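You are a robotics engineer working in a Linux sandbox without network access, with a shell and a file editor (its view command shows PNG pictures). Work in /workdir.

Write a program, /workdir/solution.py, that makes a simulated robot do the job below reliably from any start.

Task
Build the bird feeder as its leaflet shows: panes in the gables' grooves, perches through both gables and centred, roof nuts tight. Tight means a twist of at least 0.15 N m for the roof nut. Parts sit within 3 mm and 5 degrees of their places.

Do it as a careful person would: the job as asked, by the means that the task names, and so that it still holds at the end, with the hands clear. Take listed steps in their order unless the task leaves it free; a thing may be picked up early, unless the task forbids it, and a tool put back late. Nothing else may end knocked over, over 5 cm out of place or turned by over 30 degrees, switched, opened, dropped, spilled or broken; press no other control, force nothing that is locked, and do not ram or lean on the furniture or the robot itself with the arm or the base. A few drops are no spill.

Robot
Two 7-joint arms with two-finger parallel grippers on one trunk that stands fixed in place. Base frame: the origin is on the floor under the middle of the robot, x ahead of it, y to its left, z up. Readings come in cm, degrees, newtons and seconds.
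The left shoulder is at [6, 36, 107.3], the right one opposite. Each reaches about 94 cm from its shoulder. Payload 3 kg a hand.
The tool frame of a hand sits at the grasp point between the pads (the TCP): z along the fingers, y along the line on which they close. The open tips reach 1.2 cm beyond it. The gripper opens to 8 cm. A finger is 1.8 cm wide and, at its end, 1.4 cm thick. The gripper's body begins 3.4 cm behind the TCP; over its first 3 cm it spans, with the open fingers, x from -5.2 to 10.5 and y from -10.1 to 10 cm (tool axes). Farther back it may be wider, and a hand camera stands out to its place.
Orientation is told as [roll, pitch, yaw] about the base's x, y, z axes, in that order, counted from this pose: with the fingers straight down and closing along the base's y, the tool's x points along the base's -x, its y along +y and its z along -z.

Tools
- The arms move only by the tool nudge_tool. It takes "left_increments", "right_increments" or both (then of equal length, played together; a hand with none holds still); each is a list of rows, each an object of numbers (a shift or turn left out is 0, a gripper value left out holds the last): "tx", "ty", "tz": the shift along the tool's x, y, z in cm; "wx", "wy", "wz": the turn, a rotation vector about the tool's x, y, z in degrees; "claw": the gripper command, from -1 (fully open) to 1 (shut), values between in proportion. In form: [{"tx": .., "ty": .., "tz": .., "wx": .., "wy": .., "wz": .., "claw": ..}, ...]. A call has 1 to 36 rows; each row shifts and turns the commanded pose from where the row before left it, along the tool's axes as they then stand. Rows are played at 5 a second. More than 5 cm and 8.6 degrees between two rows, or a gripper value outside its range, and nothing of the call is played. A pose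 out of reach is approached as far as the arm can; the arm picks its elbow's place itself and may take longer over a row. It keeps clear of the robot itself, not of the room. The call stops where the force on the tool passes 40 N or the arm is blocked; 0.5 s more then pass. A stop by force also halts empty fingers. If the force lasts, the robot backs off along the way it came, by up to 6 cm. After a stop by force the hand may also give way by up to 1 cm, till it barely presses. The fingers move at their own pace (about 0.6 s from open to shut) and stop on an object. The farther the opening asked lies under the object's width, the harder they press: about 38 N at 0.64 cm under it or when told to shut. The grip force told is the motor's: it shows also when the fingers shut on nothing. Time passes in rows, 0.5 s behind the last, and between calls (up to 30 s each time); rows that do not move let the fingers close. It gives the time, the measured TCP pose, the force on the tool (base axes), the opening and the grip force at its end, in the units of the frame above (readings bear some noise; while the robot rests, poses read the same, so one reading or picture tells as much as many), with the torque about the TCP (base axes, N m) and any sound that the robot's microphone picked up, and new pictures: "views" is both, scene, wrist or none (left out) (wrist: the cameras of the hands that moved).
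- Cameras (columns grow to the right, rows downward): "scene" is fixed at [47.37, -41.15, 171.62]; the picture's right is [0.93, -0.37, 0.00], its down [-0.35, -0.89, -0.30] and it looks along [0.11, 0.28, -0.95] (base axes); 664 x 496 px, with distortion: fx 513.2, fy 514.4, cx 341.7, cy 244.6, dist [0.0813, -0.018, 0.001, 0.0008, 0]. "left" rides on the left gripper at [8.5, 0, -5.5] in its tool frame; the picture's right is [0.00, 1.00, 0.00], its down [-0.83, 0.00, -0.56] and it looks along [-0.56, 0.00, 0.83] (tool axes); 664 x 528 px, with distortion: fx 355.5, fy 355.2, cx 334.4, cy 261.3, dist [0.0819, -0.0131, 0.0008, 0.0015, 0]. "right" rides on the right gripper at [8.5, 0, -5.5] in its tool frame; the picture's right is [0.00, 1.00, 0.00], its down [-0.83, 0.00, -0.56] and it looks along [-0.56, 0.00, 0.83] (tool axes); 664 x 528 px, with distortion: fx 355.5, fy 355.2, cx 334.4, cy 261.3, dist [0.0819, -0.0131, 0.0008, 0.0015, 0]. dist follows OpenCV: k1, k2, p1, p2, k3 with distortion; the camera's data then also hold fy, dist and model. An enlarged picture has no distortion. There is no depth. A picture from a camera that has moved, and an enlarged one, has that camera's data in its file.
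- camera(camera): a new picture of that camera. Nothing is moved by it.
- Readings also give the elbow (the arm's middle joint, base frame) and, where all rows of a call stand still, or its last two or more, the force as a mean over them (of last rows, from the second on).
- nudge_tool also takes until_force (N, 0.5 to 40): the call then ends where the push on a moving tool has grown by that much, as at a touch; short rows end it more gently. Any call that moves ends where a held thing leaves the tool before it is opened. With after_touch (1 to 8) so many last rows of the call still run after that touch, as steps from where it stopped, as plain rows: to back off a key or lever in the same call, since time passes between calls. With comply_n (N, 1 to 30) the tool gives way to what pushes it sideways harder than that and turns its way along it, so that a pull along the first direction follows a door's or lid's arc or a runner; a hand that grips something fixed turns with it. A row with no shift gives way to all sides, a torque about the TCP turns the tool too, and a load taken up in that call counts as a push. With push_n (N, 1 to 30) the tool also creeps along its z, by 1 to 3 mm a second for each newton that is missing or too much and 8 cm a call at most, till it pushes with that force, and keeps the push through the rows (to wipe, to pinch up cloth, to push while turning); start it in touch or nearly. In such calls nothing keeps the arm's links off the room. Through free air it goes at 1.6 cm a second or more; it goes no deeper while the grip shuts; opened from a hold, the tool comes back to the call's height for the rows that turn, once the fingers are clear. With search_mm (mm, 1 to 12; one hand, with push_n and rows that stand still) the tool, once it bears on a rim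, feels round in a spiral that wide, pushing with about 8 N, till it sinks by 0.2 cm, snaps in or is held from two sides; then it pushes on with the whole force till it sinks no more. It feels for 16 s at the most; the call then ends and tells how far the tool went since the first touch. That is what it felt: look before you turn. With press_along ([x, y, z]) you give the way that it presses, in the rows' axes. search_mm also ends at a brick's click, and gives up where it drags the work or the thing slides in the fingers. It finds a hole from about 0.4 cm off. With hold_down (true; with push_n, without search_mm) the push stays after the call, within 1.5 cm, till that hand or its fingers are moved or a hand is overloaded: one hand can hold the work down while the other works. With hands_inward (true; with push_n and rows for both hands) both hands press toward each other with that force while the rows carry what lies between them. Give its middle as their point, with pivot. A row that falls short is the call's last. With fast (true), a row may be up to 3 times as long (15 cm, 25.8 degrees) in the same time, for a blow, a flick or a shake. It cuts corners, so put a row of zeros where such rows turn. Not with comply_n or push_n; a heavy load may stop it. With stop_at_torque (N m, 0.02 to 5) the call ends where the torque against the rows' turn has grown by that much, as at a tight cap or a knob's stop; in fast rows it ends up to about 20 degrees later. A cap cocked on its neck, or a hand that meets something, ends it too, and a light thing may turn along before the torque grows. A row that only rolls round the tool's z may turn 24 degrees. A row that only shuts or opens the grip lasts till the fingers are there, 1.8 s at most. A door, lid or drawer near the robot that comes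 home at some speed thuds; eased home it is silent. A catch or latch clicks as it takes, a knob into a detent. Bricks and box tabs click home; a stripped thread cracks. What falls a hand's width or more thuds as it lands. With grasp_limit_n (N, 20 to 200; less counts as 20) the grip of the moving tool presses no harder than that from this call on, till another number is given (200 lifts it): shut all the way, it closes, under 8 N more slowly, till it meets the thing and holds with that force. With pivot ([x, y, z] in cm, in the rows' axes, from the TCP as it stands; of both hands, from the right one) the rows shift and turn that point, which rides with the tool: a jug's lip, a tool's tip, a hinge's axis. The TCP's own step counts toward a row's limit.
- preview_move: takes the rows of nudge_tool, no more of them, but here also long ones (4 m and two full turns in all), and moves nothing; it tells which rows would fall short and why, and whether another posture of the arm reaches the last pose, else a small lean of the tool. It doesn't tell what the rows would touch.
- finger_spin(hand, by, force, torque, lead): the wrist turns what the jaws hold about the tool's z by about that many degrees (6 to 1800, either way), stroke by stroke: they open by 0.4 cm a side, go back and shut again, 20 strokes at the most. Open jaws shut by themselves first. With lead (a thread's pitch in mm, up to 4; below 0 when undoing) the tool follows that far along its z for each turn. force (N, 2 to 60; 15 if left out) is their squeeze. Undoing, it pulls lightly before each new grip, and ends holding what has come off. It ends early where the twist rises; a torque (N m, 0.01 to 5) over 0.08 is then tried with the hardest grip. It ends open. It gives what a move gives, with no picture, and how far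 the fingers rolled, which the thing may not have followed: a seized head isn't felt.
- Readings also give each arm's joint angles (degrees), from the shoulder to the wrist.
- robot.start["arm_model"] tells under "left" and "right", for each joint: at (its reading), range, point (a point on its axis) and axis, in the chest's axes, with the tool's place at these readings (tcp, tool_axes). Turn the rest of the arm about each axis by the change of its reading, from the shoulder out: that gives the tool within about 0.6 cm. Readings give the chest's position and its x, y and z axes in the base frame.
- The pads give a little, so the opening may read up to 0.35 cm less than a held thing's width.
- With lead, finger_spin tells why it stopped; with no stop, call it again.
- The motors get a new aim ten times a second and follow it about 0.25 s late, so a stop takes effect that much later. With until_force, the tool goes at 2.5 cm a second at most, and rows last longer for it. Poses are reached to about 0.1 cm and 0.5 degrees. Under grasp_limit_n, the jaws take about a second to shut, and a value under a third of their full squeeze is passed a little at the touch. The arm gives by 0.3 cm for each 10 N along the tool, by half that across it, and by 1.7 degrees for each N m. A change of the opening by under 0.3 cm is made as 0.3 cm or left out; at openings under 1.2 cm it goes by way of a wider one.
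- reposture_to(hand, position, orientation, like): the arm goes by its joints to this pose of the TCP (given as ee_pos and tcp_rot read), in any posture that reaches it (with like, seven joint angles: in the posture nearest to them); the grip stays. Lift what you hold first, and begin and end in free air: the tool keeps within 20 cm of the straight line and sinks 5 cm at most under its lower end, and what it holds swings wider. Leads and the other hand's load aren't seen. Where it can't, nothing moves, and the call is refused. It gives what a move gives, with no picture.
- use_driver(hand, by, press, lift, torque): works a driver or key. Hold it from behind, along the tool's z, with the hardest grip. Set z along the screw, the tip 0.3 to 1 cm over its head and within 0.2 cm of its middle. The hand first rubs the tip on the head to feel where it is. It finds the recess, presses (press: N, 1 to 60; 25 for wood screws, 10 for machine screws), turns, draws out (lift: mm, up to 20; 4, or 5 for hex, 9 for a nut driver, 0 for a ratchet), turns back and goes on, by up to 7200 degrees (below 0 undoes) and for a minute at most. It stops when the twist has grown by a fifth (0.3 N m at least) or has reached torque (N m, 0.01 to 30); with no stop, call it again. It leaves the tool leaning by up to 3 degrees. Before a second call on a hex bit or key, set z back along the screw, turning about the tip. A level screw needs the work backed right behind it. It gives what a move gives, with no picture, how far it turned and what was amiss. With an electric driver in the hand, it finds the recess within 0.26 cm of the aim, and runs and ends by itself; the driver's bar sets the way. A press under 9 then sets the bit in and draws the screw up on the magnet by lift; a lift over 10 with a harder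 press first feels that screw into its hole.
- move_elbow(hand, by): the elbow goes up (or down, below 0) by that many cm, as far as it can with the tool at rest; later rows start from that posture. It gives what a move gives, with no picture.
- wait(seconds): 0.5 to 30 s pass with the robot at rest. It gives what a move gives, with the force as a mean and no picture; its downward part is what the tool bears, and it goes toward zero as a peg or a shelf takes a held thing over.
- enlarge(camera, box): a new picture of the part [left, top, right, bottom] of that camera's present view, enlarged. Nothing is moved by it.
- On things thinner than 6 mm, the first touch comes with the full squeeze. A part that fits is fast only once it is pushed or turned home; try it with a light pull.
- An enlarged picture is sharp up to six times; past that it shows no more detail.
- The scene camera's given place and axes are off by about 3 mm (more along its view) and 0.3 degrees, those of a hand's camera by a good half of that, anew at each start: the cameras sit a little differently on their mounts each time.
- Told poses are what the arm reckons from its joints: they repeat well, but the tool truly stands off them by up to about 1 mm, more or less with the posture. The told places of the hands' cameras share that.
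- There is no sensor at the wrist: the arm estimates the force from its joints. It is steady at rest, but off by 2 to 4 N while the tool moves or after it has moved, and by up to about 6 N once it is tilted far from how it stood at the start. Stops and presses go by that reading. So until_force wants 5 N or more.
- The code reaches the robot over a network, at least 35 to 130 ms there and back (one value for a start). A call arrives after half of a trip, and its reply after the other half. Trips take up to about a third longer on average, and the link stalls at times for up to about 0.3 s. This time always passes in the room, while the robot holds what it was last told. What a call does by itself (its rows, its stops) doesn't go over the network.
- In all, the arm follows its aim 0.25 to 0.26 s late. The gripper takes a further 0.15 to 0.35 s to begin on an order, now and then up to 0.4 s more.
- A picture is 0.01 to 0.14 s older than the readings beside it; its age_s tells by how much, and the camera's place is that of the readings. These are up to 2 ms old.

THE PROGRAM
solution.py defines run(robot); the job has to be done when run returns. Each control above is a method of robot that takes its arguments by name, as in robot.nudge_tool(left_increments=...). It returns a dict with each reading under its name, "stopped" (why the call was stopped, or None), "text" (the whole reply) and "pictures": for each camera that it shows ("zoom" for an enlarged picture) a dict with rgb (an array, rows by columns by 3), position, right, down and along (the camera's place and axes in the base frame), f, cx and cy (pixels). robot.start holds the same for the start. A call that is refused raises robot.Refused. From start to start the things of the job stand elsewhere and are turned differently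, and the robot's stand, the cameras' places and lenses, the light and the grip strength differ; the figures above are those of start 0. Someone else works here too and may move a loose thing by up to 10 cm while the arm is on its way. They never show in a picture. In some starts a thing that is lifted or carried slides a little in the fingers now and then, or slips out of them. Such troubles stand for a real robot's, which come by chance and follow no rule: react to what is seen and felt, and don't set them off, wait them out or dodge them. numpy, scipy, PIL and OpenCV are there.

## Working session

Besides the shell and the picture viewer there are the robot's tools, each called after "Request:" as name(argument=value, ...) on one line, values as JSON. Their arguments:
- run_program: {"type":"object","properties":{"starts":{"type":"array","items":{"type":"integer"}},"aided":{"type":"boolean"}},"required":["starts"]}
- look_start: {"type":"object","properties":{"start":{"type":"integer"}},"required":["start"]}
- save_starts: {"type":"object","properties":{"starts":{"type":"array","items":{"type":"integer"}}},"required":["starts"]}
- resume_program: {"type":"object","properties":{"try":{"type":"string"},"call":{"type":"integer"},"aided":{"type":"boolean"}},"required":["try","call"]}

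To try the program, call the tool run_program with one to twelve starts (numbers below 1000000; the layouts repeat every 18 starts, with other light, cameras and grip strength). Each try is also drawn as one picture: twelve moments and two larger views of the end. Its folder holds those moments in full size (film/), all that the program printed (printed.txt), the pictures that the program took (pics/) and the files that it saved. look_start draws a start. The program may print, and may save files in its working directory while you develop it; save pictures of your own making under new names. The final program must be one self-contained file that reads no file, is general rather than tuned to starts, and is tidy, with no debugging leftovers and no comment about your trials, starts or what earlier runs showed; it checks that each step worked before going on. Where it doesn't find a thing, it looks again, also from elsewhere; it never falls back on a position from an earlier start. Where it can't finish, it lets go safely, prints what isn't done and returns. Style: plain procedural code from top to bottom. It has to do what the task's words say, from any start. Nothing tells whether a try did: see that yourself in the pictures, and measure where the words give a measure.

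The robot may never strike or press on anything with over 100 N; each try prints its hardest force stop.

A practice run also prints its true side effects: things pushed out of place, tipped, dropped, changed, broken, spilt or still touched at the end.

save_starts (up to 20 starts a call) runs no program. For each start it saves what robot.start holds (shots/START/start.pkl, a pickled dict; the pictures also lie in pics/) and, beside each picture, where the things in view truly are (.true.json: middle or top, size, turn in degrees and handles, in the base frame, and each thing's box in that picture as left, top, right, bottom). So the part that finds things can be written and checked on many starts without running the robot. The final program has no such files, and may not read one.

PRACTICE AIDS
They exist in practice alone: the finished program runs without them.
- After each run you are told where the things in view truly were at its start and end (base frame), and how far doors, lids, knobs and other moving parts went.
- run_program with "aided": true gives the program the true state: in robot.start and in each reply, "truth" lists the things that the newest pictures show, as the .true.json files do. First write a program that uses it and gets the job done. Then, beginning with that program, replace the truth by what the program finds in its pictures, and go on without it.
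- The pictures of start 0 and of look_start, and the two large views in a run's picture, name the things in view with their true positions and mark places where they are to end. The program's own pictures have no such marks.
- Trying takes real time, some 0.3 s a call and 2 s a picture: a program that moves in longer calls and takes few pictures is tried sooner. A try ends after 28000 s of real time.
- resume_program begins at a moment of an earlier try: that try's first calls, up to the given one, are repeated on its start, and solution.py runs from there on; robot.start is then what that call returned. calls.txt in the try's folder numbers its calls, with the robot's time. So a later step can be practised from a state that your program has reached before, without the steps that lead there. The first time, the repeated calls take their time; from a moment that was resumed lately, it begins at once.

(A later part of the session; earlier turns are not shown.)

```bash
cd /workdir && sed -n 1,420p p/40_job.py
```

```text
# ---------------------------------------------------------------- the parts, their grips and their seats

TRIES = 12
SLACK = 1.6             # how much wider than a part the jaws come to it
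TIGHT = 0.15            # N m
PITCH, STROKE = 0.1, 110
BAR_TOP = 15.6
THREAD_START, THREAD_LENGTH = 0.36, 1.35    # below a rod's tip: where a nut takes, and where the shank begins
STEADY = (0.02, 0.04)   # the sway of a camera whose picture is to tell where things are
ON_TABLE = (0.4, 0.4, 0.06, 0.1, 0.1, 2.5)
IN_HAND = [(0.3, 0.04, 0.3, 0.3, 3, 0.3), (0.6, 0.12, 0.6, 4, 8, 1.5)]
IN_SEAT = [(0.15, 0.05, 0.3, 1, 1, 0.5)]
IN_EARS = [(along, 0.05, 0.05, 0.1, 0.3, 0.3) for along in (0.08, 0.4, 1.5)]


def grips(width, places, leans=(0,), yaws=(0,)):
    """Grips as (the tool's pose in the part's frame, cost, width), from (x, z, cost), leans and yaws."""
    return [(frame((x, 0, z), (0, 0, yaw)) @ frame(turn=(0, lean, 0)) @ DOWN, cost + abs(lean) / 5, width)
            for x, z, cost in places for lean in leans for yaw in yaws]


def pinches(axis, width, xs, zs):
    """Places where a part may be pinched from any side, as (the axis along which the jaws shut, width, point)."""
    return [(axis, width, (x, 0, z)) for x in sorted({*xs, *np.negative(xs)}) for z in zs]


def seats(places, yaws=(0, 180)):
    """Seats in the frame of the feeder's floor, each with the poses in which a part may take it."""
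    return [[frame(place, (0, 0, yaw)) for yaw in yaws] for place in places]


# entry: how far before its seat a part first meets the feeder; short: how far before it the hand lets go;
# sinks: how much lower it comes to rest; grips: those with which it can be brought to its seat
PARTS = {
    'floor': {'grips': grips(0.6, [(ROD_X, 14.3, 0)], (0, -15, 15), (90, 270))
              + grips(0.6, [(ROD_X, 14.3, 1)], (0, -15, 15), (0, 180)),
              'pinches': []},
    'ramp': {'entry': ROD_TOP - 2, 'short': 6.8,
             'grips': grips(3.4, [(-1.45, 1.4, 0), (-1.45, 1.65, 1)]),
             'pinches': pinches(1, 3.4, (0, 2.5, 4, 5.2), [0.6]) + pinches(2, 2, (0, 2.5, 5.2), [1]),
             'seats': seats([(0, 0, 2)])},
    'fence': {'entry': 1.2, 'short': 0,
              'grips': grips(0.6, [(0, 3.8, 0), (0, 2.8, -1)]),
              'pinches': pinches(2, 3.15, (0, 1.2, 2.4, 3.6, 4.6), [1.64])
              + pinches(1, 0.6, (0, 2.4, 4.6), (0.9, 1.64, 2.4)),
              'seats': seats([(0, 4.6, 0.8), (0, -4.6, 0.8)])},
    'gable': {'entry': 1.1, 'short': 0,
              'grips': [grip for s, yaw in ((1, 0), (-1, 180)) for grip in
                        grips(1.2, [(-3.9 * s, 9.2, 0)], (0, -10, -20, -30, -40, -50), (yaw,))
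                        + grips(1.2, [(3.9 * s, 9.2, 1)], (0, 10, 20, 30, 40, 50), (yaw,))],
              'pinches': pinches(2, 3.4, [6.45], [2.9]) + pinches(1, 1.2, [6.2], [2.9]) + pinches(1, 1.2, [4], (6.5, 9))
              + pinches(1, 1.2, (0, 2.5), (1.2, 10)),
              'seats': seats([(6.8, 0, 0.9)], (90,)) + seats([(-6.8, 0, 0.9)], (-90,))},
    'pane': {'entry': 7.6, 'short': 0,
             'grips': grips(0.3, [(0, 6.4, 0)], (0, -10, 10, 20)),
             'pinches': pinches(2, 7, (0, 0.9, 1.8, 2.7, 3.6, 4.5, 5.5), [3.5])
             + pinches(1, 0.3, (0, 2.8, 5.6), (0.9, 3.5, 6.1)),
             'seats': seats([(0, 2.6, 4.38), (0, -2.6, 4.38)])},
    'perch': {'entry': 16.9, 'short': 2.6, 'sinks': 0.08,
              'grips': grips(0.9, [(8.3, 0, 0), (8.3, 0.82, 1)], yaws=(0, 180)),
              'pinches': pinches(1, 0.9, (0, 2, 4, 6, 8.3), [0]),
              'seats': [[frame((0, 6.4 * s, 3.78), (-roll * s, 0, 0)) @ HALF_TURN for roll in (4, 8, 14)]
                        for s in (1, -1)]},
    'roof': {'entry': 3.8, 'short': 0,
             'grips': grips(1.8, [(0, 5.3, 0)]),
             'pinches': pinches(1, 1.8, (0, 3, 6, 8.5), [4.6]),
             'seats': seats([(0, 0, 9.6)])},
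    'bar': {'entry': ROD_TOP - 14.8, 'short': 0,
            'grips': grips(1.6, [(0, 1.38, 0)]),
            'pinches': pinches(1, 1.6, (0, 3, 4.7), [0.4]) + pinches(2, 0.8, (3, 4.7), [0.4])
            + pinches(0, 2.8, [0], [2.4]),
            'seats': seats([(0, 0, 14.8)])},
    'nut': {'entry': 0, 'short': 0, 'sinks': ROD_TOP - BAR_TOP,
            'grips': grips(2.2, [(0, 1.9, 0)]),
            'pinches': pinches(1, 2.2, [0], [1.25]),
            'seats': seats([(ROD_X, 0, ROD_TOP), (-ROD_X, 0, ROD_TOP)], (STROKE / 2,))},
}
STEPS = ['ramp', 'fence 1', 'fence 2', 'gable 1', 'gable 2', 'pane 1', 'pane 2', 'perch 1', 'perch 2', 'roof', 'bar',
         'nut 1', 'nut 2']
LAST_CHECKS = ['nut 1', 'perch 1', 'perch 2']      # tightening the other nut may have disturbed these
SMALL = ['bar', 'nut 1', 'nut 2']
FOR_GOOD, UPRIGHT, AS_IT_LIES = range(3)            # how well a part is put aside


def part_of(name):
    return PARTS[kind_of(name)]


def feeder():
    """The floor and all that stands on it."""
    return ['floor'] + list(riders('floor'))


def loose(but=None):
    """The small parts that are known to lie about."""
    return [name for name in SMALL if name in WORLD and name not in feeder() + [but]]


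def finished_feeder(site):
    """The poses of all parts of a feeder that stands at this site."""
    places = {f'{kind} {i}': seat[0] for kind, part in PARTS.items() for i, seat in enumerate(part.get('seats', ()), 7)}
    return {'floor 7': site, **{name: site @ seat for name, seat in places.items()}}


# ---------------------------------------------------------------- finding

def first_places():
    """The parts that come in the rack and on the rest, each with its holder and its pose there."""
    places = {name: ('rack', frame((x, 0, 0.68 if 'gable' in name else 0.6), (0, 0, 90)))
              for name, x in RACK_SLOTS.items()}
    return {**places, 'perch 1': ('rest', frame((0, 2.1, 1.61))), 'perch 2': ('rest', frame((0, -2.1, 1.61)))}


def riders(holder):
    """The parts that stand in or on a thing, with their poses in its frame."""
    stored = {name: place for name, (other, place) in STORED.items() if other == holder}
    return {**SEATED, **stored} if holder == 'floor' else stored


def lose(name):
    """Notes that a thing is to be looked for, first of all near its last place."""
    LOST[name] = middle_of(name, WORLD[name])[:3, 3]
    STORED.pop(name, None)


def groups():
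    """What is to be seen on the table: each group maps names to poses in a frame on the table top."""
    names = ['rack', 'rest', 'floor'] + sorted(STEPS, key=lambda name: name != 'roof')
    away = list(SEATED) + list(STORED) + [name for name, _ in HELD.values()]
    return [{name: frame((0, 0, 0.45 * (kind_of(name) == 'perch'))), **riders(name)}
            for name in names if name not in away]


def overview(places):
    """Pictures of the table from high above, one for each (hand, x, y)."""
    pictures = []
    for hand, x, y in places:
        if abs(reading(OTHER[hand], 'ee_pos')[1] - y) < 38:
            park(OTHER[hand])
        travel(hand, frame((x, y, 114), (0, 12, 0)) @ DOWN, opening=8, exactly=False)
        raise_elbow(hand)
        pictures.append(dict(with_colours(snapshot(hand)), place=(hand, x, y)))
        if (hand, x, y) in BEFORE:
            pictures[-1]['changed'] = changes(pictures[-1], BEFORE[hand, x, y])
    return pictures


def try_pose(group, pose, pictures):
    """Fits a group near a pose; gives the share of its edges that was found and the poses of all things."""
    start = {**WORLD, **{name: pose @ place for name, place in group.items()}}
    poses, found, _ = fit(pictures, [(list(group), frame(pose[:3, 3]), (0.5, 0.5, 0.03, 0.05, 0.05, 3))], start)
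    return np.mean(sorted(found.values())[-6:]), poses


def still_there(group, pictures):
    """Whether the pictures show a group where it was last seen, and about as well; its poses are brought up to date."""
    name = next(iter(group))
    if name not in WORLD or name in LOST:
        return False
    needed = max(SHARES.get(name, 0) - 0.2, 0.52)
    SHARES[name], poses = try_pose(group, at_rest(name, WORLD[name]) @ inv(group[name]), pictures)
    if SHARES[name] > needed:
        WORLD.update(poses)
    return SHARES[name] > needed


def close_views(name, pose):
    """Pictures of a part's surroundings from its left, from the front and from its right."""
    middle, pictures = middle_of(name, pose)[:3, 3], []
    around = middle + block(-1, 1, -1, 1, -0.3, 0.3) * (2 + np.ptp(shape_of(name)['corners'], axis=0).max() / 2)
    for bearing in (100, 180, 260):
        view = viewpoint((*middle[:2], max(middle[2], TABLE + 2)), bearing, 60, 33)
        hand = nearest_hand(view[None])
        park(OTHER[hand])
        travel(hand, within_reach(hand, view), opening=8, exactly=False)
        pictures.append(with_colours(snapshot(hand, around)))
    return pictures


def look_alikes(name, pose):
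    """The poses of a part that may be mistaken for this one."""
    centre = frame(shape_of(name)['middle'])
    poses = list(pose @ centre @ frame(turn=180 * np.eye(4, 3, -1)) @ inv(centre))
    if kind_of(name) == 'nut':
        attitudes = [(0, 0), (0, 180)] + [(yaw, 90) for yaw in range(0, 360, 15)]
        poses += [middle_of(name, pose) @ frame(turn=(0, 0, yaw)) @ frame(turn=(0, pitch, 0)) @ inv(centre)
                  for yaw, pitch in attitudes]
    return [pose for pose in poses if kind_of(name) != 'fence' or pose[2, 2] > -0.5]


def likely_places(name, pictures, sightings):
    """Points where a missing part may be: where things have changed or have its colour, and under where it fell."""
    places = changed_places(name, pictures)
    clusters = [(middle_of(name, pose)[:3, 3], 0.8, len(places) // 8 + 20) for pose in sightings]
    clusters += [((*LOST[name][:2], TABLE + 4), 2.5, len(places) // 2 + 50)] if name in LOST else []
    places = np.vstack([places] + [at + RANDOM.normal(size=(count, 3)) * spread for at, spread, count in clusters])
    for other, pose in WORLD.items():
        if kind_of(other) == kind_of(name) == 'nut':
            places = places[norm(places - pose[:3, 3]) > 4]
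    return places


def find_tumbled(name, pictures, sightings, last):
    """Looks for a part that may lie any way up, and then at the likeliest places from close by."""
    places, visited = likely_places(name, pictures, sightings), []
    guesses = sightings + [pose @ frame((x, 0, 0)) for pose in last for x in (0, -1, 1, -2, 2, -3, 3)]
    guesses += improved(name, pictures, any_way_up(name, places)) if len(places) else []
    for pose, share in ranked_fits(name, pictures, guesses):
        middle = middle_of(name, pose)[:3, 3]
        new = middle[0] < STATE['back'] - 1.5 and all(norm(middle - other) > 3 for other in visited)
        if new and share > 0.4 and len(visited) < 3:
            visited.append(middle)
            views, near = close_views(name, pose), middle + RANDOM.normal(size=(500, 3)) * 0.7
            pose, _ = ranked_fits(name, views, [pose] + improved(name, views, any_way_up(name, near)))[0]
            pose, share = ranked_fits(name, views, look_alikes(name, pose))[0]
            if share > (0.5 if kind_of(name) == 'pane' else 0.62) and middle_of(name, pose)[0, 3] < STATE['back']:
                bodies = [([name], middle_of(name, pose), (0.05, 0.05, 0.05, 0.5, 0.5, 0.5))]
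                bodies += [([holder, *riders(holder)], WORLD[holder], np.divide(ON_TABLE, 2))
                           for holder in ('floor', 'rack') if holder in WORLD]
                poses = fit(views, bodies, {**WORLD, name: pose})[0]
                return {**poses, name: at_rest(name, poses[name])}
    return None


def find(group, pictures):
    """Looks for a group all over the table and notes its poses; tells whether it was found."""
    last = {name: WORLD.pop(name) for name in group if name in WORLD}
    name, results = next(iter(group)), []
    for colour, pose in likely_poses(group, pictures):
        pose = pose @ HALF_TURN if name == 'floor' and pose[0, 0] < 0 else pose
        if colour > 0.25 and all(apart(pose, other)[0] > 1.5 for other in WORLD.values()):
            share, poses = try_pose(group, pose, pictures)
            results.append(((share > 0.6) * share * (0.5 + colour), poses))
    merit, result = max(results, key=lambda entry: entry[0], default=(0, None))
    result = result if merit else None
    if BEFORE and len(group) == 1 and kind_of(name) in PARTS:
        result = find_tumbled(name, pictures, [poses[name] for _, poses in results], last.values())
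    WORLD.update(result or last)
    return result is not None


OVERVIEWS = [[('left', 60, 8), ('right', 60, -36)], [('right', 64, -16)], [('left', 52, -4), ('right', 66, -46)]]


def survey(needed):
    """Checks that everything lies where it was last seen, and looks for what does not.

    A small part that stays hidden is no hindrance until it is needed.
    """
    missing, seen = [group for group in groups() if not HELD or 'floor' in group], []
    for places in OVERVIEWS:
        if missing:
            pictures = overview(places)
            seen += pictures
            if 'top' not in STATE:
                map_table(pictures)
            missing = [group for group in missing if not still_there(group, pictures)]
            missing = [group for group in missing if not find(group, pictures)]
            missing = [group for group in missing if list(group) not in (['rack'], ['rest'])]
    for name in (next(iter(group)) for group in missing):
        if name in needed or name not in SMALL:
            raise Trouble(f'the {kind_of(name)} is not to be found')
        WORLD.pop(name, None)
    if not HELD:
        LOST.clear()
        BEFORE.clear()
        BEFORE.update({picture['place']: picture for picture in seen})
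        map_clutter(seen)


def refine(hand, names):
    """Corrects the pose of a group of things from a new picture; tells whether it is still there."""
    picture = snapshot(hand, corners_of(names), STEADY)
    poses, found, _ = fit([picture], [(names, frame(WORLD[names[0]][:3, 3]), ON_TABLE)])
    there = max(found.values()) > (0.5 if kind_of(names[0]) == 'pane' else 0.68)
    if there:
        WORLD.update(poses)
    return there


def calibrate(hand):
    """Finds how the hand's camera sits on its mount by looking at the floor with the wrist turned four ways."""
    park(OTHER[hand])
    centre, pictures = WORLD['floor'][:3, 3], []
    bearing = posture(hand, raised(WORLD['floor'], 20) @ DOWN)[1]
    for twist, aside in ((85, 3), (-5, -3), (-95, 3), (-185, -3)):
        pose = frame(centre + (0, 0, 20.5), (0, 0, bearing + SIDE[hand] * twist)) @ frame((-2, aside, 0)) @ DOWN
        travel(hand, within_reach(hand, pose), opening=8)
        pictures.append(dict(snapshot(hand, corners_of(['floor'])), station=hand))
    rough = frame(np.mean([inv(p['pose']) @ aligned(p, ['floor'], 0.4)['pose'] for p in pictures], axis=0)[:3, 3])
    poses, found, offsets = fit([dict(p, pose=p['pose'] @ rough) for p in pictures],
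                                [(feeder(), WORLD['floor'], (0.5, 0.5, 0.04, 0.08, 0.08, 3))],
                                reaches=(0.5, 0.35, 0.25, 0.18, 0.12, 0.08, 0.08))
    if found['floor'] < 0.7:
        raise Trouble('the floor is not where it was put')
    WORLD.update(poses)
    MOUNT[hand] = rough @ offsets[hand]


# ---------------------------------------------------------------- planning

def turns_of(name):
    """The turns about the vertical that leave a thing as it is."""
    return yawed({'gable': [0], 'nut': range(0, 360, 20)}.get(kind_of(name), [0, 180]))


def can_be_had(name, options, most=np.inf):
    """Those ways to take a part that a hand reaches and has room for, cheapest first; only one of each family.

    A way has the tool's pose in the part's frame when it comes ('take') and once the jaws are shut ('grip').
    """
    poses = WORLD[name] @ np.array([option['take'] for option in options] + [frame()])
    everything, others = obstacles(), obstacles([name])
    points = everything[norm(everything - WORLD[name][:3, 3]) < 30]
    failed = sum(3 * (np.linalg.norm((poses - pose)[:, :3, 1:] * (3, 3, 1), axis=(1, 2)) < 1.5)
                 for pose in MISSED.get(name, ()))
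    costs = {hand: strain(hand, poses) + detour(hand, poses) + failed for hand in HANDS}
    cheapest = np.minimum(*costs.values())[:-1] + [option['cost'] for option in options]
    ways, families = [], set()
    for i in np.argsort(cheapest)[:np.isfinite(cheapest).sum()]:
        option, family = options[i], options[i].get('family', i)
        if family not in families and len(families) < most and over_table(poses[i], option['opening']):
            room = clearance(poses[i], option['opening'], points, 12 * option['up'])
            caught = np.abs(carry(inv(poses[i]), others) + (0, 0, 1.1)) < (0.9, option['opening'] / 2, 2.3)
            if room > 0.12 and not caught.all(axis=1).any():
                families.add(family)
                ways += [dict(option, hand=hand, cost=option['cost'] + cost[i] + 6 * max(0.7 - room, 0))
                         for hand, cost in costs.items()
                         if cost[i] < np.inf and arm_room(hand, poses[i], everything) > 0]
    return sorted(ways, key=lambda way: way['cost'])


def upward(pose):
    """The steepest way in which the jaws can leave a pose without moving across their gap."""
    return unit((0, 0, 1) - pose[2, 1] * pose[:3, 1])


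def usual_ways(name):
    """Ways to take a part with one of its own grips. At the edge of reach the jaws may come a little tilted."""
    tilts = (0,) if kind_of(name) in ('floor', 'nut') else np.arange(-10, 10.1, 2.5)
    options = []
    for (grip, cost, width), turn, tilt in itertools.product(part_of(name)['grips'], turns_of(name), tilts):
        pose = WORLD[name] @ turn @ grip
        if pose[2, 2] < -0.4:
            options.append({'take': turn @ frame(turn=(tilt, 0, 0)) @ grip, 'grip': grip, 'cost': cost + 2 * abs(tilt),
                            'width': width, 'opening': width + SLACK + 2 * abs(np.radians(tilt)) * grip[2, 3],
                            'up': upward(pose)})
    return can_be_had(name, options)


def around(axis, point, step):
    """Poses of the tool at a point that shut along an axis, from all sides and with the camera either way."""
    jaws = frame(point, [(0, 0, 90), (0, 0, 0), (90, 0, 0)][axis])
    return [jaws @ frame(turn=(0, angle, 0)) @ turn for angle in range(0, 360, step) for turn in (frame(), HALF_TURN)]


def other_ways(name):
    """Ways to pinch a part however it lies. Jaws that come askew turn it, unless they hold it by its rim."""
    options, spins = [], turns_of(name)[:9] if kind_of(name) == 'nut' else [frame()]
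    skews = [(0, 0)] + [(tilt, 0) for tilt in (-8, 8, -16, 16, -24, 24)] + [(0, yaw) for yaw in (-12, 12, -25, 25)]
    places = part_of(name)['pinches']
    for (axis, width, point), (s, spin), (tilt, yaw) in itertools.product(places, enumerate(spins), skews):
        skew, slant, by_rim = frame(turn=(tilt, 0, yaw)), np.radians(abs(tilt + yaw)), width > 2.5 and tilt != 0
        opening = 1.2 + (width if by_rim else width / np.cos(slant) + 1.8 * np.tan(slant))
        depths = [(frame((0, 0, reach - 1.2 + by_rim * width / 2 * np.sin(slant))), 2 * (1.2 - reach))
                  for reach in (1.2, 0.6, 0.36, 0.22, 0.1) if reach + by_rim * width * np.sin(slant) < 2]
        for side, jaws in enumerate(around(axis, point, 15)) if opening < 8.3 else ():
            pose = WORLD[name] @ spin @ jaws @ skew
            if pose[2, 2] < -0.45 and abs(pose[2, 1]) < 0.65:
                cost = abs(point[0]) / 5 + (abs(tilt) + abs(yaw) / 2) / 4 + 8 * (1 + pose[2, 2])
                options += [{'take': spin @ jaws @ skew @ depth, 'grip': (jaws @ skew if by_rim else jaws) @ depth,
                             'cost': cost + shallow, 'width': width, 'opening': min(opening, 8), 'up': upward(pose),
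                             'family': (axis, s, side), 'pinch': True} for depth, shallow in depths]
    return can_be_had(name, options, 24)


def plan(name, ways, goals, approach=(0, 0, 12), short=0):
    """The best of the ways to take a thing for bringing it to one of the goal poses, or None if there is none."""
    options, points, rooms, best = [], obstacles([name]), {}, {'cost': np.inf}
    for way in ways:
        ends = shifted(np.array(goals), short * unit(np.array(approach))) @ way['grip']
        costs = strain(way['hand'], ends) + strain(way['hand'], shifted(ends, approach) if approach[2] < 1 else ends)
        if 'up' in way:
            costs += np.abs(posture(way['hand'], ends)[2] - posture(way['hand'], WORLD[name] @ way['take'])[2]) / 300
        options += [dict(way, cost=way['cost'] + costs[j], goal=j, end=ends[j])
                    for j in np.nonzero((costs < np.inf) & over_table(ends, way['width'] + SLACK))[0]]
    for option in sorted(options, key=lambda option: option['cost']):
        if option['cost'] < best['cost']:
            key = option['end'].tobytes()
            rooms[key] = rooms.get(key) or clearance(option['end'], min(option['width'] + SLACK, 8), points, approach)
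            option['cost'] += 6 * max(0.7 - rooms[key], 0) if rooms[key] > 0.12 else np.inf
            best = min(best, option, key=lambda option: option['cost'])
    return best if best['cost'] < np.inf else None


def room_map(points):
    """For each cell of the table the distance to the nearest of the points, seen from above."""
    free = np.ones(GRID.shape[:2], np.uint8)
    cells = np.clip(np.rint((points[:, :2] - GRID[0, 0, :2]) / CELL).astype(int), 0, np.array(free.shape) - 1)
    free[tuple(cells.T)] = 0
    return cv2.distanceTransform(cv2.erode(free, np.ones((2, 2))), cv2.DIST_L2, 5) * CELL


def least(room, poses, points):
    """The least value of a map of the table under the points, for each of many poses."""
    return lookup(room, ((carry(poses, points)[..., :2] - GRID[0, 0, :2]) / CELL)[..., ::-1]).min(axis=-1)


def patch(x0, x1, y0, y1):
    """Points all over a level oblong."""
    xs, ys = np.linspace(x0, x1, int(x1 - x0) + 2), np.linspace(y0, y1, int(y1 - y0) + 2)
    return np.array([(x, y, 0) for x in xs for y in ys])


def in_the_way(name, sites):
    """Whether a part lies where the floor would stand at each of the sites."""
    return least(room_map(cloud_of(name, WORLD[name])), sites, patch(-8.5, 8.5, -5.7, 5.7)) < 1.2
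```

```bash
cd /workdir && sed -n 420,820p p/40_job.py
```

```text
# Oblongs round the floor that are to be free from some height on, each with its leeway: for the feeder itself, for
# the perches on their way in, and for the fingers and the body of a hand that puts a fence in.
WORK_ROOM = [((-9.5, 9.5, -7.5, 7.5), -1, 0), ((-28, -9, -8, 8), -1, 2), ((-1.5, 1.5, -8.8, 8.8), 4, 0),
             ((-3.5, 3.5, -15, 15), 7.7, 0.5)]


def choose_site():
    """Where to build: pointing at the robot, so that the perches go in from the front, and in both arms' reach."""
    cells = GRID[::2, ::2][STATE['rim'][::2, ::2] > 8]
    sites = np.concatenate([frame(cells, (0, 0, yaw)) for yaw in (0, -8, 8, -16, 16)])
    sites = sites[least(STATE['rim'], sites, patch(-8.5, 8.5, -5.7, 5.7)) > 1.2]
    points, room = obstacles(['floor', 'ramp'] + SMALL), np.inf
    for area, height, leeway in WORK_ROOM:
        room = np.minimum(room, least(room_map(points[points[:, 2] > TABLE + height]), sites, patch(*area)) + leeway)
    cost = np.where(room > 0.7, np.maximum(4 - room, 0) ** 2, np.inf) + np.abs(np.degrees(sites[:, 1, 0])) / 6
    for hand in HANDS:
        for place in ((6.8, 3.9 * SIDE[hand], 10), (0, -4.6 * SIDE[hand], 5), (4.4, 0, 18)):
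            cost += np.maximum(posture(hand, sites @ frame(place) @ DOWN)[0] - 67.5, 0) ** 2
    for name in loose() + ['ramp']:
        movable = usual_ways(name) or other_ways(name)
        cost[in_the_way(name, sites)] += (6 if name == 'ramp' else 1) if movable else np.inf
    if not np.isfinite(cost).any():
        raise Trouble('there is no room to build')
    return sites[np.argmin(cost)]


def fit_for_later(name, pose, site, margin=0.0):
    """Whether a small part that lies at this pose is out of the way and can be taken once the feeder stands."""
    local = cloud_of(name, inv(site) @ pose)
    if pose[2, 2] < 0.9 or np.any((np.abs(local[:, 1]) < 8.6 + margin) & (local[:, 0] < 10.6 + margin)
                                  & ((local[:, 0] > -10.6 - margin) | (local[:, 2] > 2.2))):
        return False
    later = {other: place for other, place in WORLD.items() if other in SMALL + ['rack', 'rest'] and other != name}
    later.update(finished_feeder(site))
    for x in (-ROD_X, ROD_X):       # tightening the first nut turns the feeder about that nut's rod
        later[f'roof {x}'] = later['roof 7'] @ frame((x, 0, 0), (0, 0, -12)) @ frame((-x, 0, 0))
    points = obstacles(poses=later)
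    grip, _, width = part_of(name)['grips'][0]
    return any(strain(hand, take) < 6 - 5 * margin and arm_room(hand, take, points) > 0.5 + margin
               and clearance(take, width + SLACK, points) > 0.6 + margin
               for take in pose @ turns_of(name) @ grip for hand in HANDS)


def free_spots(name, site):
    """Free places for a small part outside the floor's site, the roomiest near by first."""
    cells = GRID[::2, ::2][STATE['rim'][::2, ::2] > 1.5]
    yaws = (0,) if kind_of(name) == 'nut' else (0, 45, 90, 135)
    spots = np.concatenate([frame(cells, (0, 0, yaw)) for yaw in yaws])
    size = np.abs(shape_of(name)['corners']).max(axis=0)
    points = np.vstack([obstacles([name]), carry(site, patch(-9.5, 9.5, -7.5, 7.5))])
    room = np.minimum(least(room_map(points), spots, patch(-size[0], size[0], -size[1], size[1])),
                      least(STATE['rim'], spots, patch(-size[0], size[0], -size[1], size[1])))
    cost = np.maximum(3.5 - room, 0) ** 2 + norm(spots[:, :3, 3] - site[:3, 3]) / 12
    return spots[[i for i in np.argsort(cost) if room[i] > 1.0]]


# ---------------------------------------------------------------- taking and putting down

def holding(hand):
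    """Whether the jaws still stand as wide as the thing that they shut on."""
    return GAPS[hand][0] < reading(hand, 'finger_gap') < GAPS[hand][1]


def shut_on(hand, width, pinch=False):
    """Shuts the jaws; tells whether they hold something of about that width."""
    set_opening(hand, 0)
    GAPS[hand] = (max(width - 0.25 - 0.7 * pinch, 0.43 * width), min(width + 0.25 + 0.9 * pinch, 1.4 * width))
    return holding(hand)


def expect_held(hand):
    if not holding(hand):
        raise Trouble(f'the {kind_of(HELD[hand][0])} is not in the hand')


def take(name, choice):
    """Looks at the thing from close above, grips it and lifts it a little."""
    hand, up = choice['hand'], choice['up']
    park(OTHER[hand])
    travel(hand, within_reach(hand, shifted(WORLD[name] @ choice['take'], 7 * up)), opening=choice['opening'])
    if not refine(hand, feeder() if name == 'floor' else [name]):
        thought = WORLD[name]
        if name in STORED:      # it may have been moved with its holder
            SHARES[STORED[name][0]] = 1
            survey([name])
        if apart(thought, WORLD[name])[0] < 0.6:
            lose(name)
        raise Trouble(f'the {kind_of(name)} is not where it was')
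    goal = WORLD[name] @ choice['take']
    MISSED.setdefault(name, []).append(goal)
    last_steps = [shifted(goal, height * up) for height in np.linspace(2.2, 0, 10)]
    if not (glide(hand, shifted(goal, 2.4 * up)) or play(hand, last_steps, until_force=9)):
        settle(hand, goal, 0.4 * up, 0.08)
    elif apart(tool(hand), goal)[0] > 0.3:
        glide(hand, within_reach(hand, shifted(goal, 7 * up)))
        raise Trouble(f'the hand met something on its way to the {kind_of(name)}')
    shut_on(hand, choice['width'], 'pinch' in choice)
    HELD[hand], STATE['taken from'] = (name, inv(choice['grip'])), WORLD[name]
    STORED.pop(name, None)
    expect_held(hand)
    MISSED[name].pop()
    glide(hand, within_reach(hand, shifted(tool(hand), 3 * up)), 0.6)
    expect_held(hand)


def let_go(hand, slack=SLACK):
    set_opening(hand, min(reading(hand, 'finger_gap') + 0.1 + slack, 8))
    HELD.pop(hand, None)


def finish_errand():
    """Does with the held thing what it was taken for."""
    while HELD:
        action, hand, goal = STATE['errand']
        park(OTHER[hand])
        action(hand, goal)


def put_down(hand, pose):
    """Sets what the hand holds down on the table and withdraws."""
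    name, grip = HELD[hand]
    goal = pose @ inv(grip)
    travel(hand, raised(goal, 2))
    play(hand, list(frame(np.outer(np.arange(1.8, -0.15, -0.15), (0, 0, 1))) @ goal), until_force=7)
    let_go(hand)
    WORLD[name] = pose
    glide(hand, within_reach(hand, raised(goal, 7)))
    if pose[2, 2] < 0.99 or not refine(hand, [name]):
        lose(name)
        raise Trouble(f'the {kind_of(name)} does not stand where it was put')


def lay_down(hand, slots=()):
    """Puts what the hand holds into one of the slots, or else on a free stretch of the table."""
    name, grip = HELD[hand]
    cells, cloud = GRID[::4, ::4][STATE['rim'][::4, ::4] > 3], shape_of(name)['cloud'][::3]
    spots = np.concatenate([frame(cells, (0, 0, yaw)) @ DOWN @ grip for yaw in range(0, 360, 45)])
    spots[:, 2, 3] += 0.1 - lowest(name, spots)
    room = least(np.minimum(room_map(obstacles([name])), STATE['rim']), spots, cloud)
    spots = spots[np.argsort(strain(hand, spots @ inv(grip)) - 2 * np.minimum(room, 5))[:40]]
    way = {'hand': hand, 'grip': inv(grip), 'width': reading(hand, 'finger_gap'), 'cost': 0}
    for goals in (slots, spots):
        choice = len(goals) and plan(name, [way], goals)
        if choice:
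            return put_down(hand, goals[choice['goal']])
    raise Trouble(f'there is no room to put the {kind_of(name)} down')


def move_aside(name, site, at_least):
    """Puts a small part out of the way, if possible upright and where it can stay; tells whether it did.

    A nut that has tumbled is let go at a slant from which it falls upright, or first laid on its side.
    """
    ways, pitches, pose = usual_ways(name) + other_ways(name), [0], WORLD[name]
    if kind_of(name) == 'nut' and pose[2, 2] < 0.9:
        pitches = [15, -15] if pose[2, 2] > -0.5 else [90, -90, 105, -105]
    standing = frame(turn=np.outer(pitches, (0, 1, 0)))
    lying = [frame(turn=(0, 0, -yaw_of(pose))) @ inv(middle_of(name, pose)) @ pose]
    spots = free_spots(name, site) if ways else []
    for level in range(UPRIGHT if name == 'ramp' else FOR_GOOD, at_least + 1):
        tried = []
        for spot in spots:
            if len(tried) < 150 and all(max(apart(spot, other)) > 1.9 for other in tried):
                tried.append(spot)
                goals = [spot @ turn @ attitude for turn in turns_of(name)
                         for attitude in (lying if level == AS_IT_LIES else standing)]
                goals = [raised(goal, -lowest(name, goal)) for goal in goals]
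                choice = (level > FOR_GOOD or fit_for_later(name, spot, site, 0.4)) and plan(name, ways, goals)
                if choice:
                    STATE['errand'] = put_down, choice['hand'], goals[choice['goal']]
                    take(name, choice)
                    finish_errand()
                    return True
    return False


@contextlib.contextmanager
def supposing(poses):
    """For planning: the things lie at these poses, and those without one are gone."""
    known = dict(WORLD)
    WORLD.clear()
    WORLD.update({name: pose for name, pose in {**known, **poses}.items() if pose is not None})
    yield
    WORLD.update(known)


def ways_out(name):
    """Shifts over the table that would let a part be pinched, then those that would at least give it more room."""
    pose, shape, points = WORLD[name], shape_of(name), obstacles([name])
    middle, cloud = middle_of(name, pose), cloud_of(name, pose)
    room, near = np.minimum(room_map(points), STATE['rim'] + 1), points[norm(points - middle[:3, 3]) < 26]

    def gain(shift):
        stretch = min(posture(hand, shifted(middle, shift) @ DOWN)[0] for hand in HANDS)
        spare = lookup(room, ((cloud[:, :2] + shift[:2] - GRID[0, 0, :2]) / CELL)[:, ::-1])
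        return np.minimum(spare, 4).mean() - max(stretch - 66, 0) / 5 - norm(shift) / 50

    def sunk(shift):
        local = carry(inv(shifted(pose, shift)), near)
        return np.sum((local @ shape['hull'][:, :3].T + shape['hull'][:, 3]).max(axis=1) < -0.15)

    shifts, now, stuck = [], gain(np.zeros(3)), sunk(np.zeros(3))
    for direction in yawed(range(0, 360, 10))[:, :3, 0]:
        for shift in np.outer(np.arange(1, 18, 0.5), direction):
            if sunk(shift) > stuck + 4 or least(STATE['rim'], shifted(middle, shift), np.zeros((1, 3))) < 3.5:
                break
            shifts.append(shift)
    tried, freeing = [], []
    for shift in sorted(shifts, key=gain, reverse=True):
        if len(tried) < 16 and all(norm(shift - other) > 2 for other in tried):
            tried.append(shift)
            with supposing({name: shifted(pose, shift)}):
                freeing += [shift] * any(way['cost'] < 9 for way in other_ways(name))
    return freeing + [shift for shift in tried if gain(shift) > now + 0.15]


def fingertip_poses(name, points, count=4000):
    """Hands and poses with which the shut fingertips bear on the top of a part, the best few."""
    cloud, starts = cloud_of(name, WORLD[name]), []
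    spots = 0.8 * cloud[RANDOM.integers(len(cloud), size=count)] + 0.2 * cloud.mean(axis=0)
    tops = np.array([cloud[np.argmax(cloud[:, 2] - 3 * norm(cloud[:, :2] - spot[:2]))] for spot in spots])
    leans, yaws = RANDOM.uniform(-32, 32, (count, 3)) * (1, 1, 0), RANDOM.uniform(-180, 180, (count, 1)) * (0, 0, 1)
    lean = norm(leans)
    poses = frame(tops, leans) @ frame(turn=yaws) @ DOWN @ frame(np.outer(1.2 + lean / 60, (0, 0, -1)))
    costs = np.array([strain(hand, poses) for hand in HANDS]) + norm(tops - cloud.mean(axis=0)) + lean / 10
    for side, i in zip(*np.unravel_index(np.argsort(costs, axis=None)[:2000], costs.shape)):
        if costs[side, i] < 18 and len(starts) < 30 and clearance(poses[i], 0, points) > 0.3:
            starts += [(HANDS[side], poses[i])] * int(arm_room(HANDS[side], poses[i], points) > 0)
    return starts


def stroke(name, hand, start, shift, **press):
    """Moves a part along with the shut fingertips; it has to be looked for afterwards."""
    park(OTHER[hand])
    travel(hand, within_reach(hand, raised(start, 3)), opening=0)
    play(hand, [raised(start, height) for height in np.arange(2.8, -1 if press else -0.1, -0.2)], until_force=6)
    glide(hand, shifted(tool(hand), shift), 0.4, **press)
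    glide(hand, within_reach(hand, raised(tool(hand), 6)))
    WORLD[name] = shifted(WORLD[name], shift)
    lose(name)


def shove(name):
    """Pushes a part that lies on the rack along its ribs, so that an end sticks out; tells whether it did."""
    rack, everything, others = WORLD['rack'], obstacles(), obstacles([name])
    cloud = cloud_of(name, inv(rack) @ WORLD[name])
    onward = np.sign(cloud[:, 1].mean())
    choices = (onward, -onward), (4.5, 3.5, 2.5), (0, -20, 20), (0, 180), (0, -0.3, 0.3, -0.6, 0.6), HANDS
    for side, length, lean, yaw, aside, hand in itertools.product(*choices):
        end_face = cloud[side * cloud[:, 1] < np.min(side * cloud[:, 1]) + 0.7]
        x, y = end_face[:, :2].mean(axis=0) + (aside, -2.3 * side)
        z = max(end_face[:, 2].min() + 0.3, 1.2)
        start = rack @ frame((x, y, z), (0, lean, 0)) @ frame((0, 0, 1.2), (0, 0, yaw)) @ DOWN
        shift = side * length * rack[:3, 1]
        if (max(strain(hand, start), strain(hand, shifted(start, shift))) < 8 and arm_room(hand, start, others) > 0
                and min(clearance(start, 0, everything), clearance(shifted(start, shift), 0, others, -shift)) > 0.2):
            stroke(name, hand, start, shift)
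            return True
    return False


def drag(name):
    """Draws a part that is hemmed in toward more room, with the fingertips pressed on it; tells whether it did."""
    x, y, _ = carry(inv(WORLD['rack']), middle_of(name, WORLD[name])[None, :3, 3])[0]
    if lowest(name, WORLD[name]) > 0.35 and abs(x) < 14 and abs(y) < 6:
        return shove(name)
    points = obstacles([name])
    points = points[norm(points - WORLD[name][:3, 3]) < 40]
    with supposing(dict.fromkeys(loose(name))):
        shifts, fixed = ways_out(name), obstacles([name])
    for shift, (hand, start) in itertools.product(shifts, fingertip_poses(name, points)):
        end, goal = shifted(start, shift), shifted(WORLD[name], shift)
        if strain(hand, end) < 8 and clearance(end, 0, fixed, -shift) > 0.3 and arm_room(hand, end, fixed) > 0:
            swept = np.vstack([cloud_of(name, shifted(goal, -part * shift)) for part in (0, 0.3, 0.6)])
            for small in loose(name):
                if least(room_map(swept), WORLD[small], shape_of(small)['cloud']) < 1:
                    move_aside(small, middle_of(name, goal), AS_IT_LIES)
            stroke(name, hand, start, shift, push_n=7, press_along=list(-start[2, :3]))
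            return True
    return False


def clear_away(name, site):
    """Gets a part off the site, or at least to where it can be taken."""
    if move_aside(name, site, AS_IT_LIES):
        return
    if drag(name):
        raise Trouble(f'the {kind_of(name)} had to be drawn out first')
    raise Trouble(f'the {kind_of(name)} cannot be cleared away')


def on_top(name):
    """Whether a part has come to lie on the floor of the feeder or on what stands there."""
    return lowest(name, WORLD[name]) > 1 and in_the_way(name, WORLD['floor'])


def set_up_floor():
    """Clears the building site and stands the floor on it."""
    site = choose_site()
    for name in loose() + ['ramp']:
        if in_the_way(name, site) or on_top(name):
            clear_away(name, site)
    goals = [site, site @ HALF_TURN]
    choice = plan('floor', usual_ways('floor'), goals)
    if not choice:
        raise Trouble('the floor is out of reach')
    if not any(np.all(np.less(apart(WORLD['floor'], goal), (0.5, 2))) for goal in goals):
        STATE['errand'] = put_down, choice['hand'], goals[choice['goal']]
        take('floor', choice)
        finish_errand()
    if WORLD['floor'][0, 0] < 0:
        WORLD['floor'] = WORLD['floor'] @ HALF_TURN


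# ---------------------------------------------------------------- assembling

def side_view(hand, names, steep=False):
    """A picture of the things by a hand that stands off to its own side of the feeder."""
    points = corners_of(names)
    bearing, elevation, distance = (120, 55, 48) if steep else (95, 30, 42)
    pose = viewpoint((points.min(axis=0) + points.max(axis=0)) / 2, SIDE[hand] * bearing, elevation, distance)
    if apart(tool(hand), pose)[0] > 4:
        travel(hand, pose, opening=8, exactly=False)
    return snapshot(hand, points)


def measure(hand):
    """Measures the held part and the feeder against each other."""
    name = HELD[hand][0]
    pictures = [snapshot(hand, corners_of([name] + feeder()), STEADY)]
    for steep in (True, False) if kind_of(name) in ('perch', 'roof') else (False,):
        pictures.append(aligned(side_view(OTHER[hand], [name] + feeder(), steep), feeder() + [name]))
    poses, found, _ = surest_fit(pictures, name, tool(hand), IN_HAND, (feeder(), WORLD['floor'], ON_TABLE))
    if min(found[name], found['floor']) < 0.45:
        raise Trouble(f'the {kind_of(name)} and the feeder are not where they should be')
    WORLD.update(poses)
    HELD[hand] = name, inv(tool(hand)) @ poses[name]


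def way_out(name):
    """The direction in which a part leaves its seat."""
    return -WORLD['floor'][:3, 0] if kind_of(name) == 'perch' else np.array([0, 0, 1.0])


def before_seat(hand, seat, distance):
    """The tool's pose that holds its part at this distance before the seat."""
    name, grip = HELD[hand]
    return shifted(WORLD['floor'] @ seat, distance * way_out(name)) @ inv(grip)


def line_up(hand, seat):
    """Brings the held part to just before its seat's entry, and corrects its place from pictures."""
    name = HELD[hand][0]
    hover = part_of(name)['entry'] + 0.7
    travel(hand, before_seat(hand, seat, hover + 0.5))
    for _ in range(3):
        measure(hand)
        distance, angle = apart(tool(hand), before_seat(hand, seat, hover + 0.5))
        if distance < 0.3 and angle < 1.5:
            break
        settle(hand, before_seat(hand, seat, hover + 0.5), 0.4 * way_out(name))
    settle(hand, before_seat(hand, seat, hover - 0.3), 0.4 * way_out(name))


def pushes_feeder(hand, poses):
    """Goes through the poses a few at a time while the other hand watches; stops if the feeder gives way."""
    places = []
    for first in range(0, len(poses) + 10, 10):
        picture = snapshot(OTHER[hand], corners_of(feeder()), STEADY)
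        places.append(fit([picture], [(feeder(), WORLD['floor'], (1, 0.4, 0.1, 0.1, 0.1, 2.5))])[0]['floor'])
        if apart(places[0], places[-1])[0] > 0.45:
            return True
        if play(hand, poses[first:first + 10], until_force=8):
            break
    return False


def slide_home(hand, seat):
    """Slides the part in until it bears; gives the distance that is left."""
    name = HELD[hand][0]
    entry, short = part_of(name)['entry'], part_of(name)['short']
    step = entry - THREAD_LENGTH if kind_of(name) in ('ramp', 'roof', 'bar') else np.inf
    left, end, poses = entry + 0.4, short or -0.25, []
    while left > end:
        circle = np.zeros(3)
        if abs(left - step) < 0.16:     # small circles ease the holes over the step below the rods' threads
            left, angle = left - 0.006, 0.7 * len(poses)
            circle = (0.09 + 0.03 * np.sin(angle / 2.5)) * np.array([np.cos(angle), np.sin(angle), 0])
        else:
            left -= 0.14 if left > entry - 1.4 or left < end + 0.9 else 0.45
        poses.append(shifted(before_seat(hand, seat, max(left, end)), circle))
    if kind_of(name) != 'perch':
        play(hand, poses, until_force=8)
    elif pushes_feeder(hand, poses):
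        return np.inf
    return (tool(hand)[:3, 3] - before_seat(hand, seat, short)[:3, 3]) @ way_out(name)


def off_seat(name):
    """How far a part lies off its seat, in the seat's axes, as both hands' cameras see it from the sides."""
```

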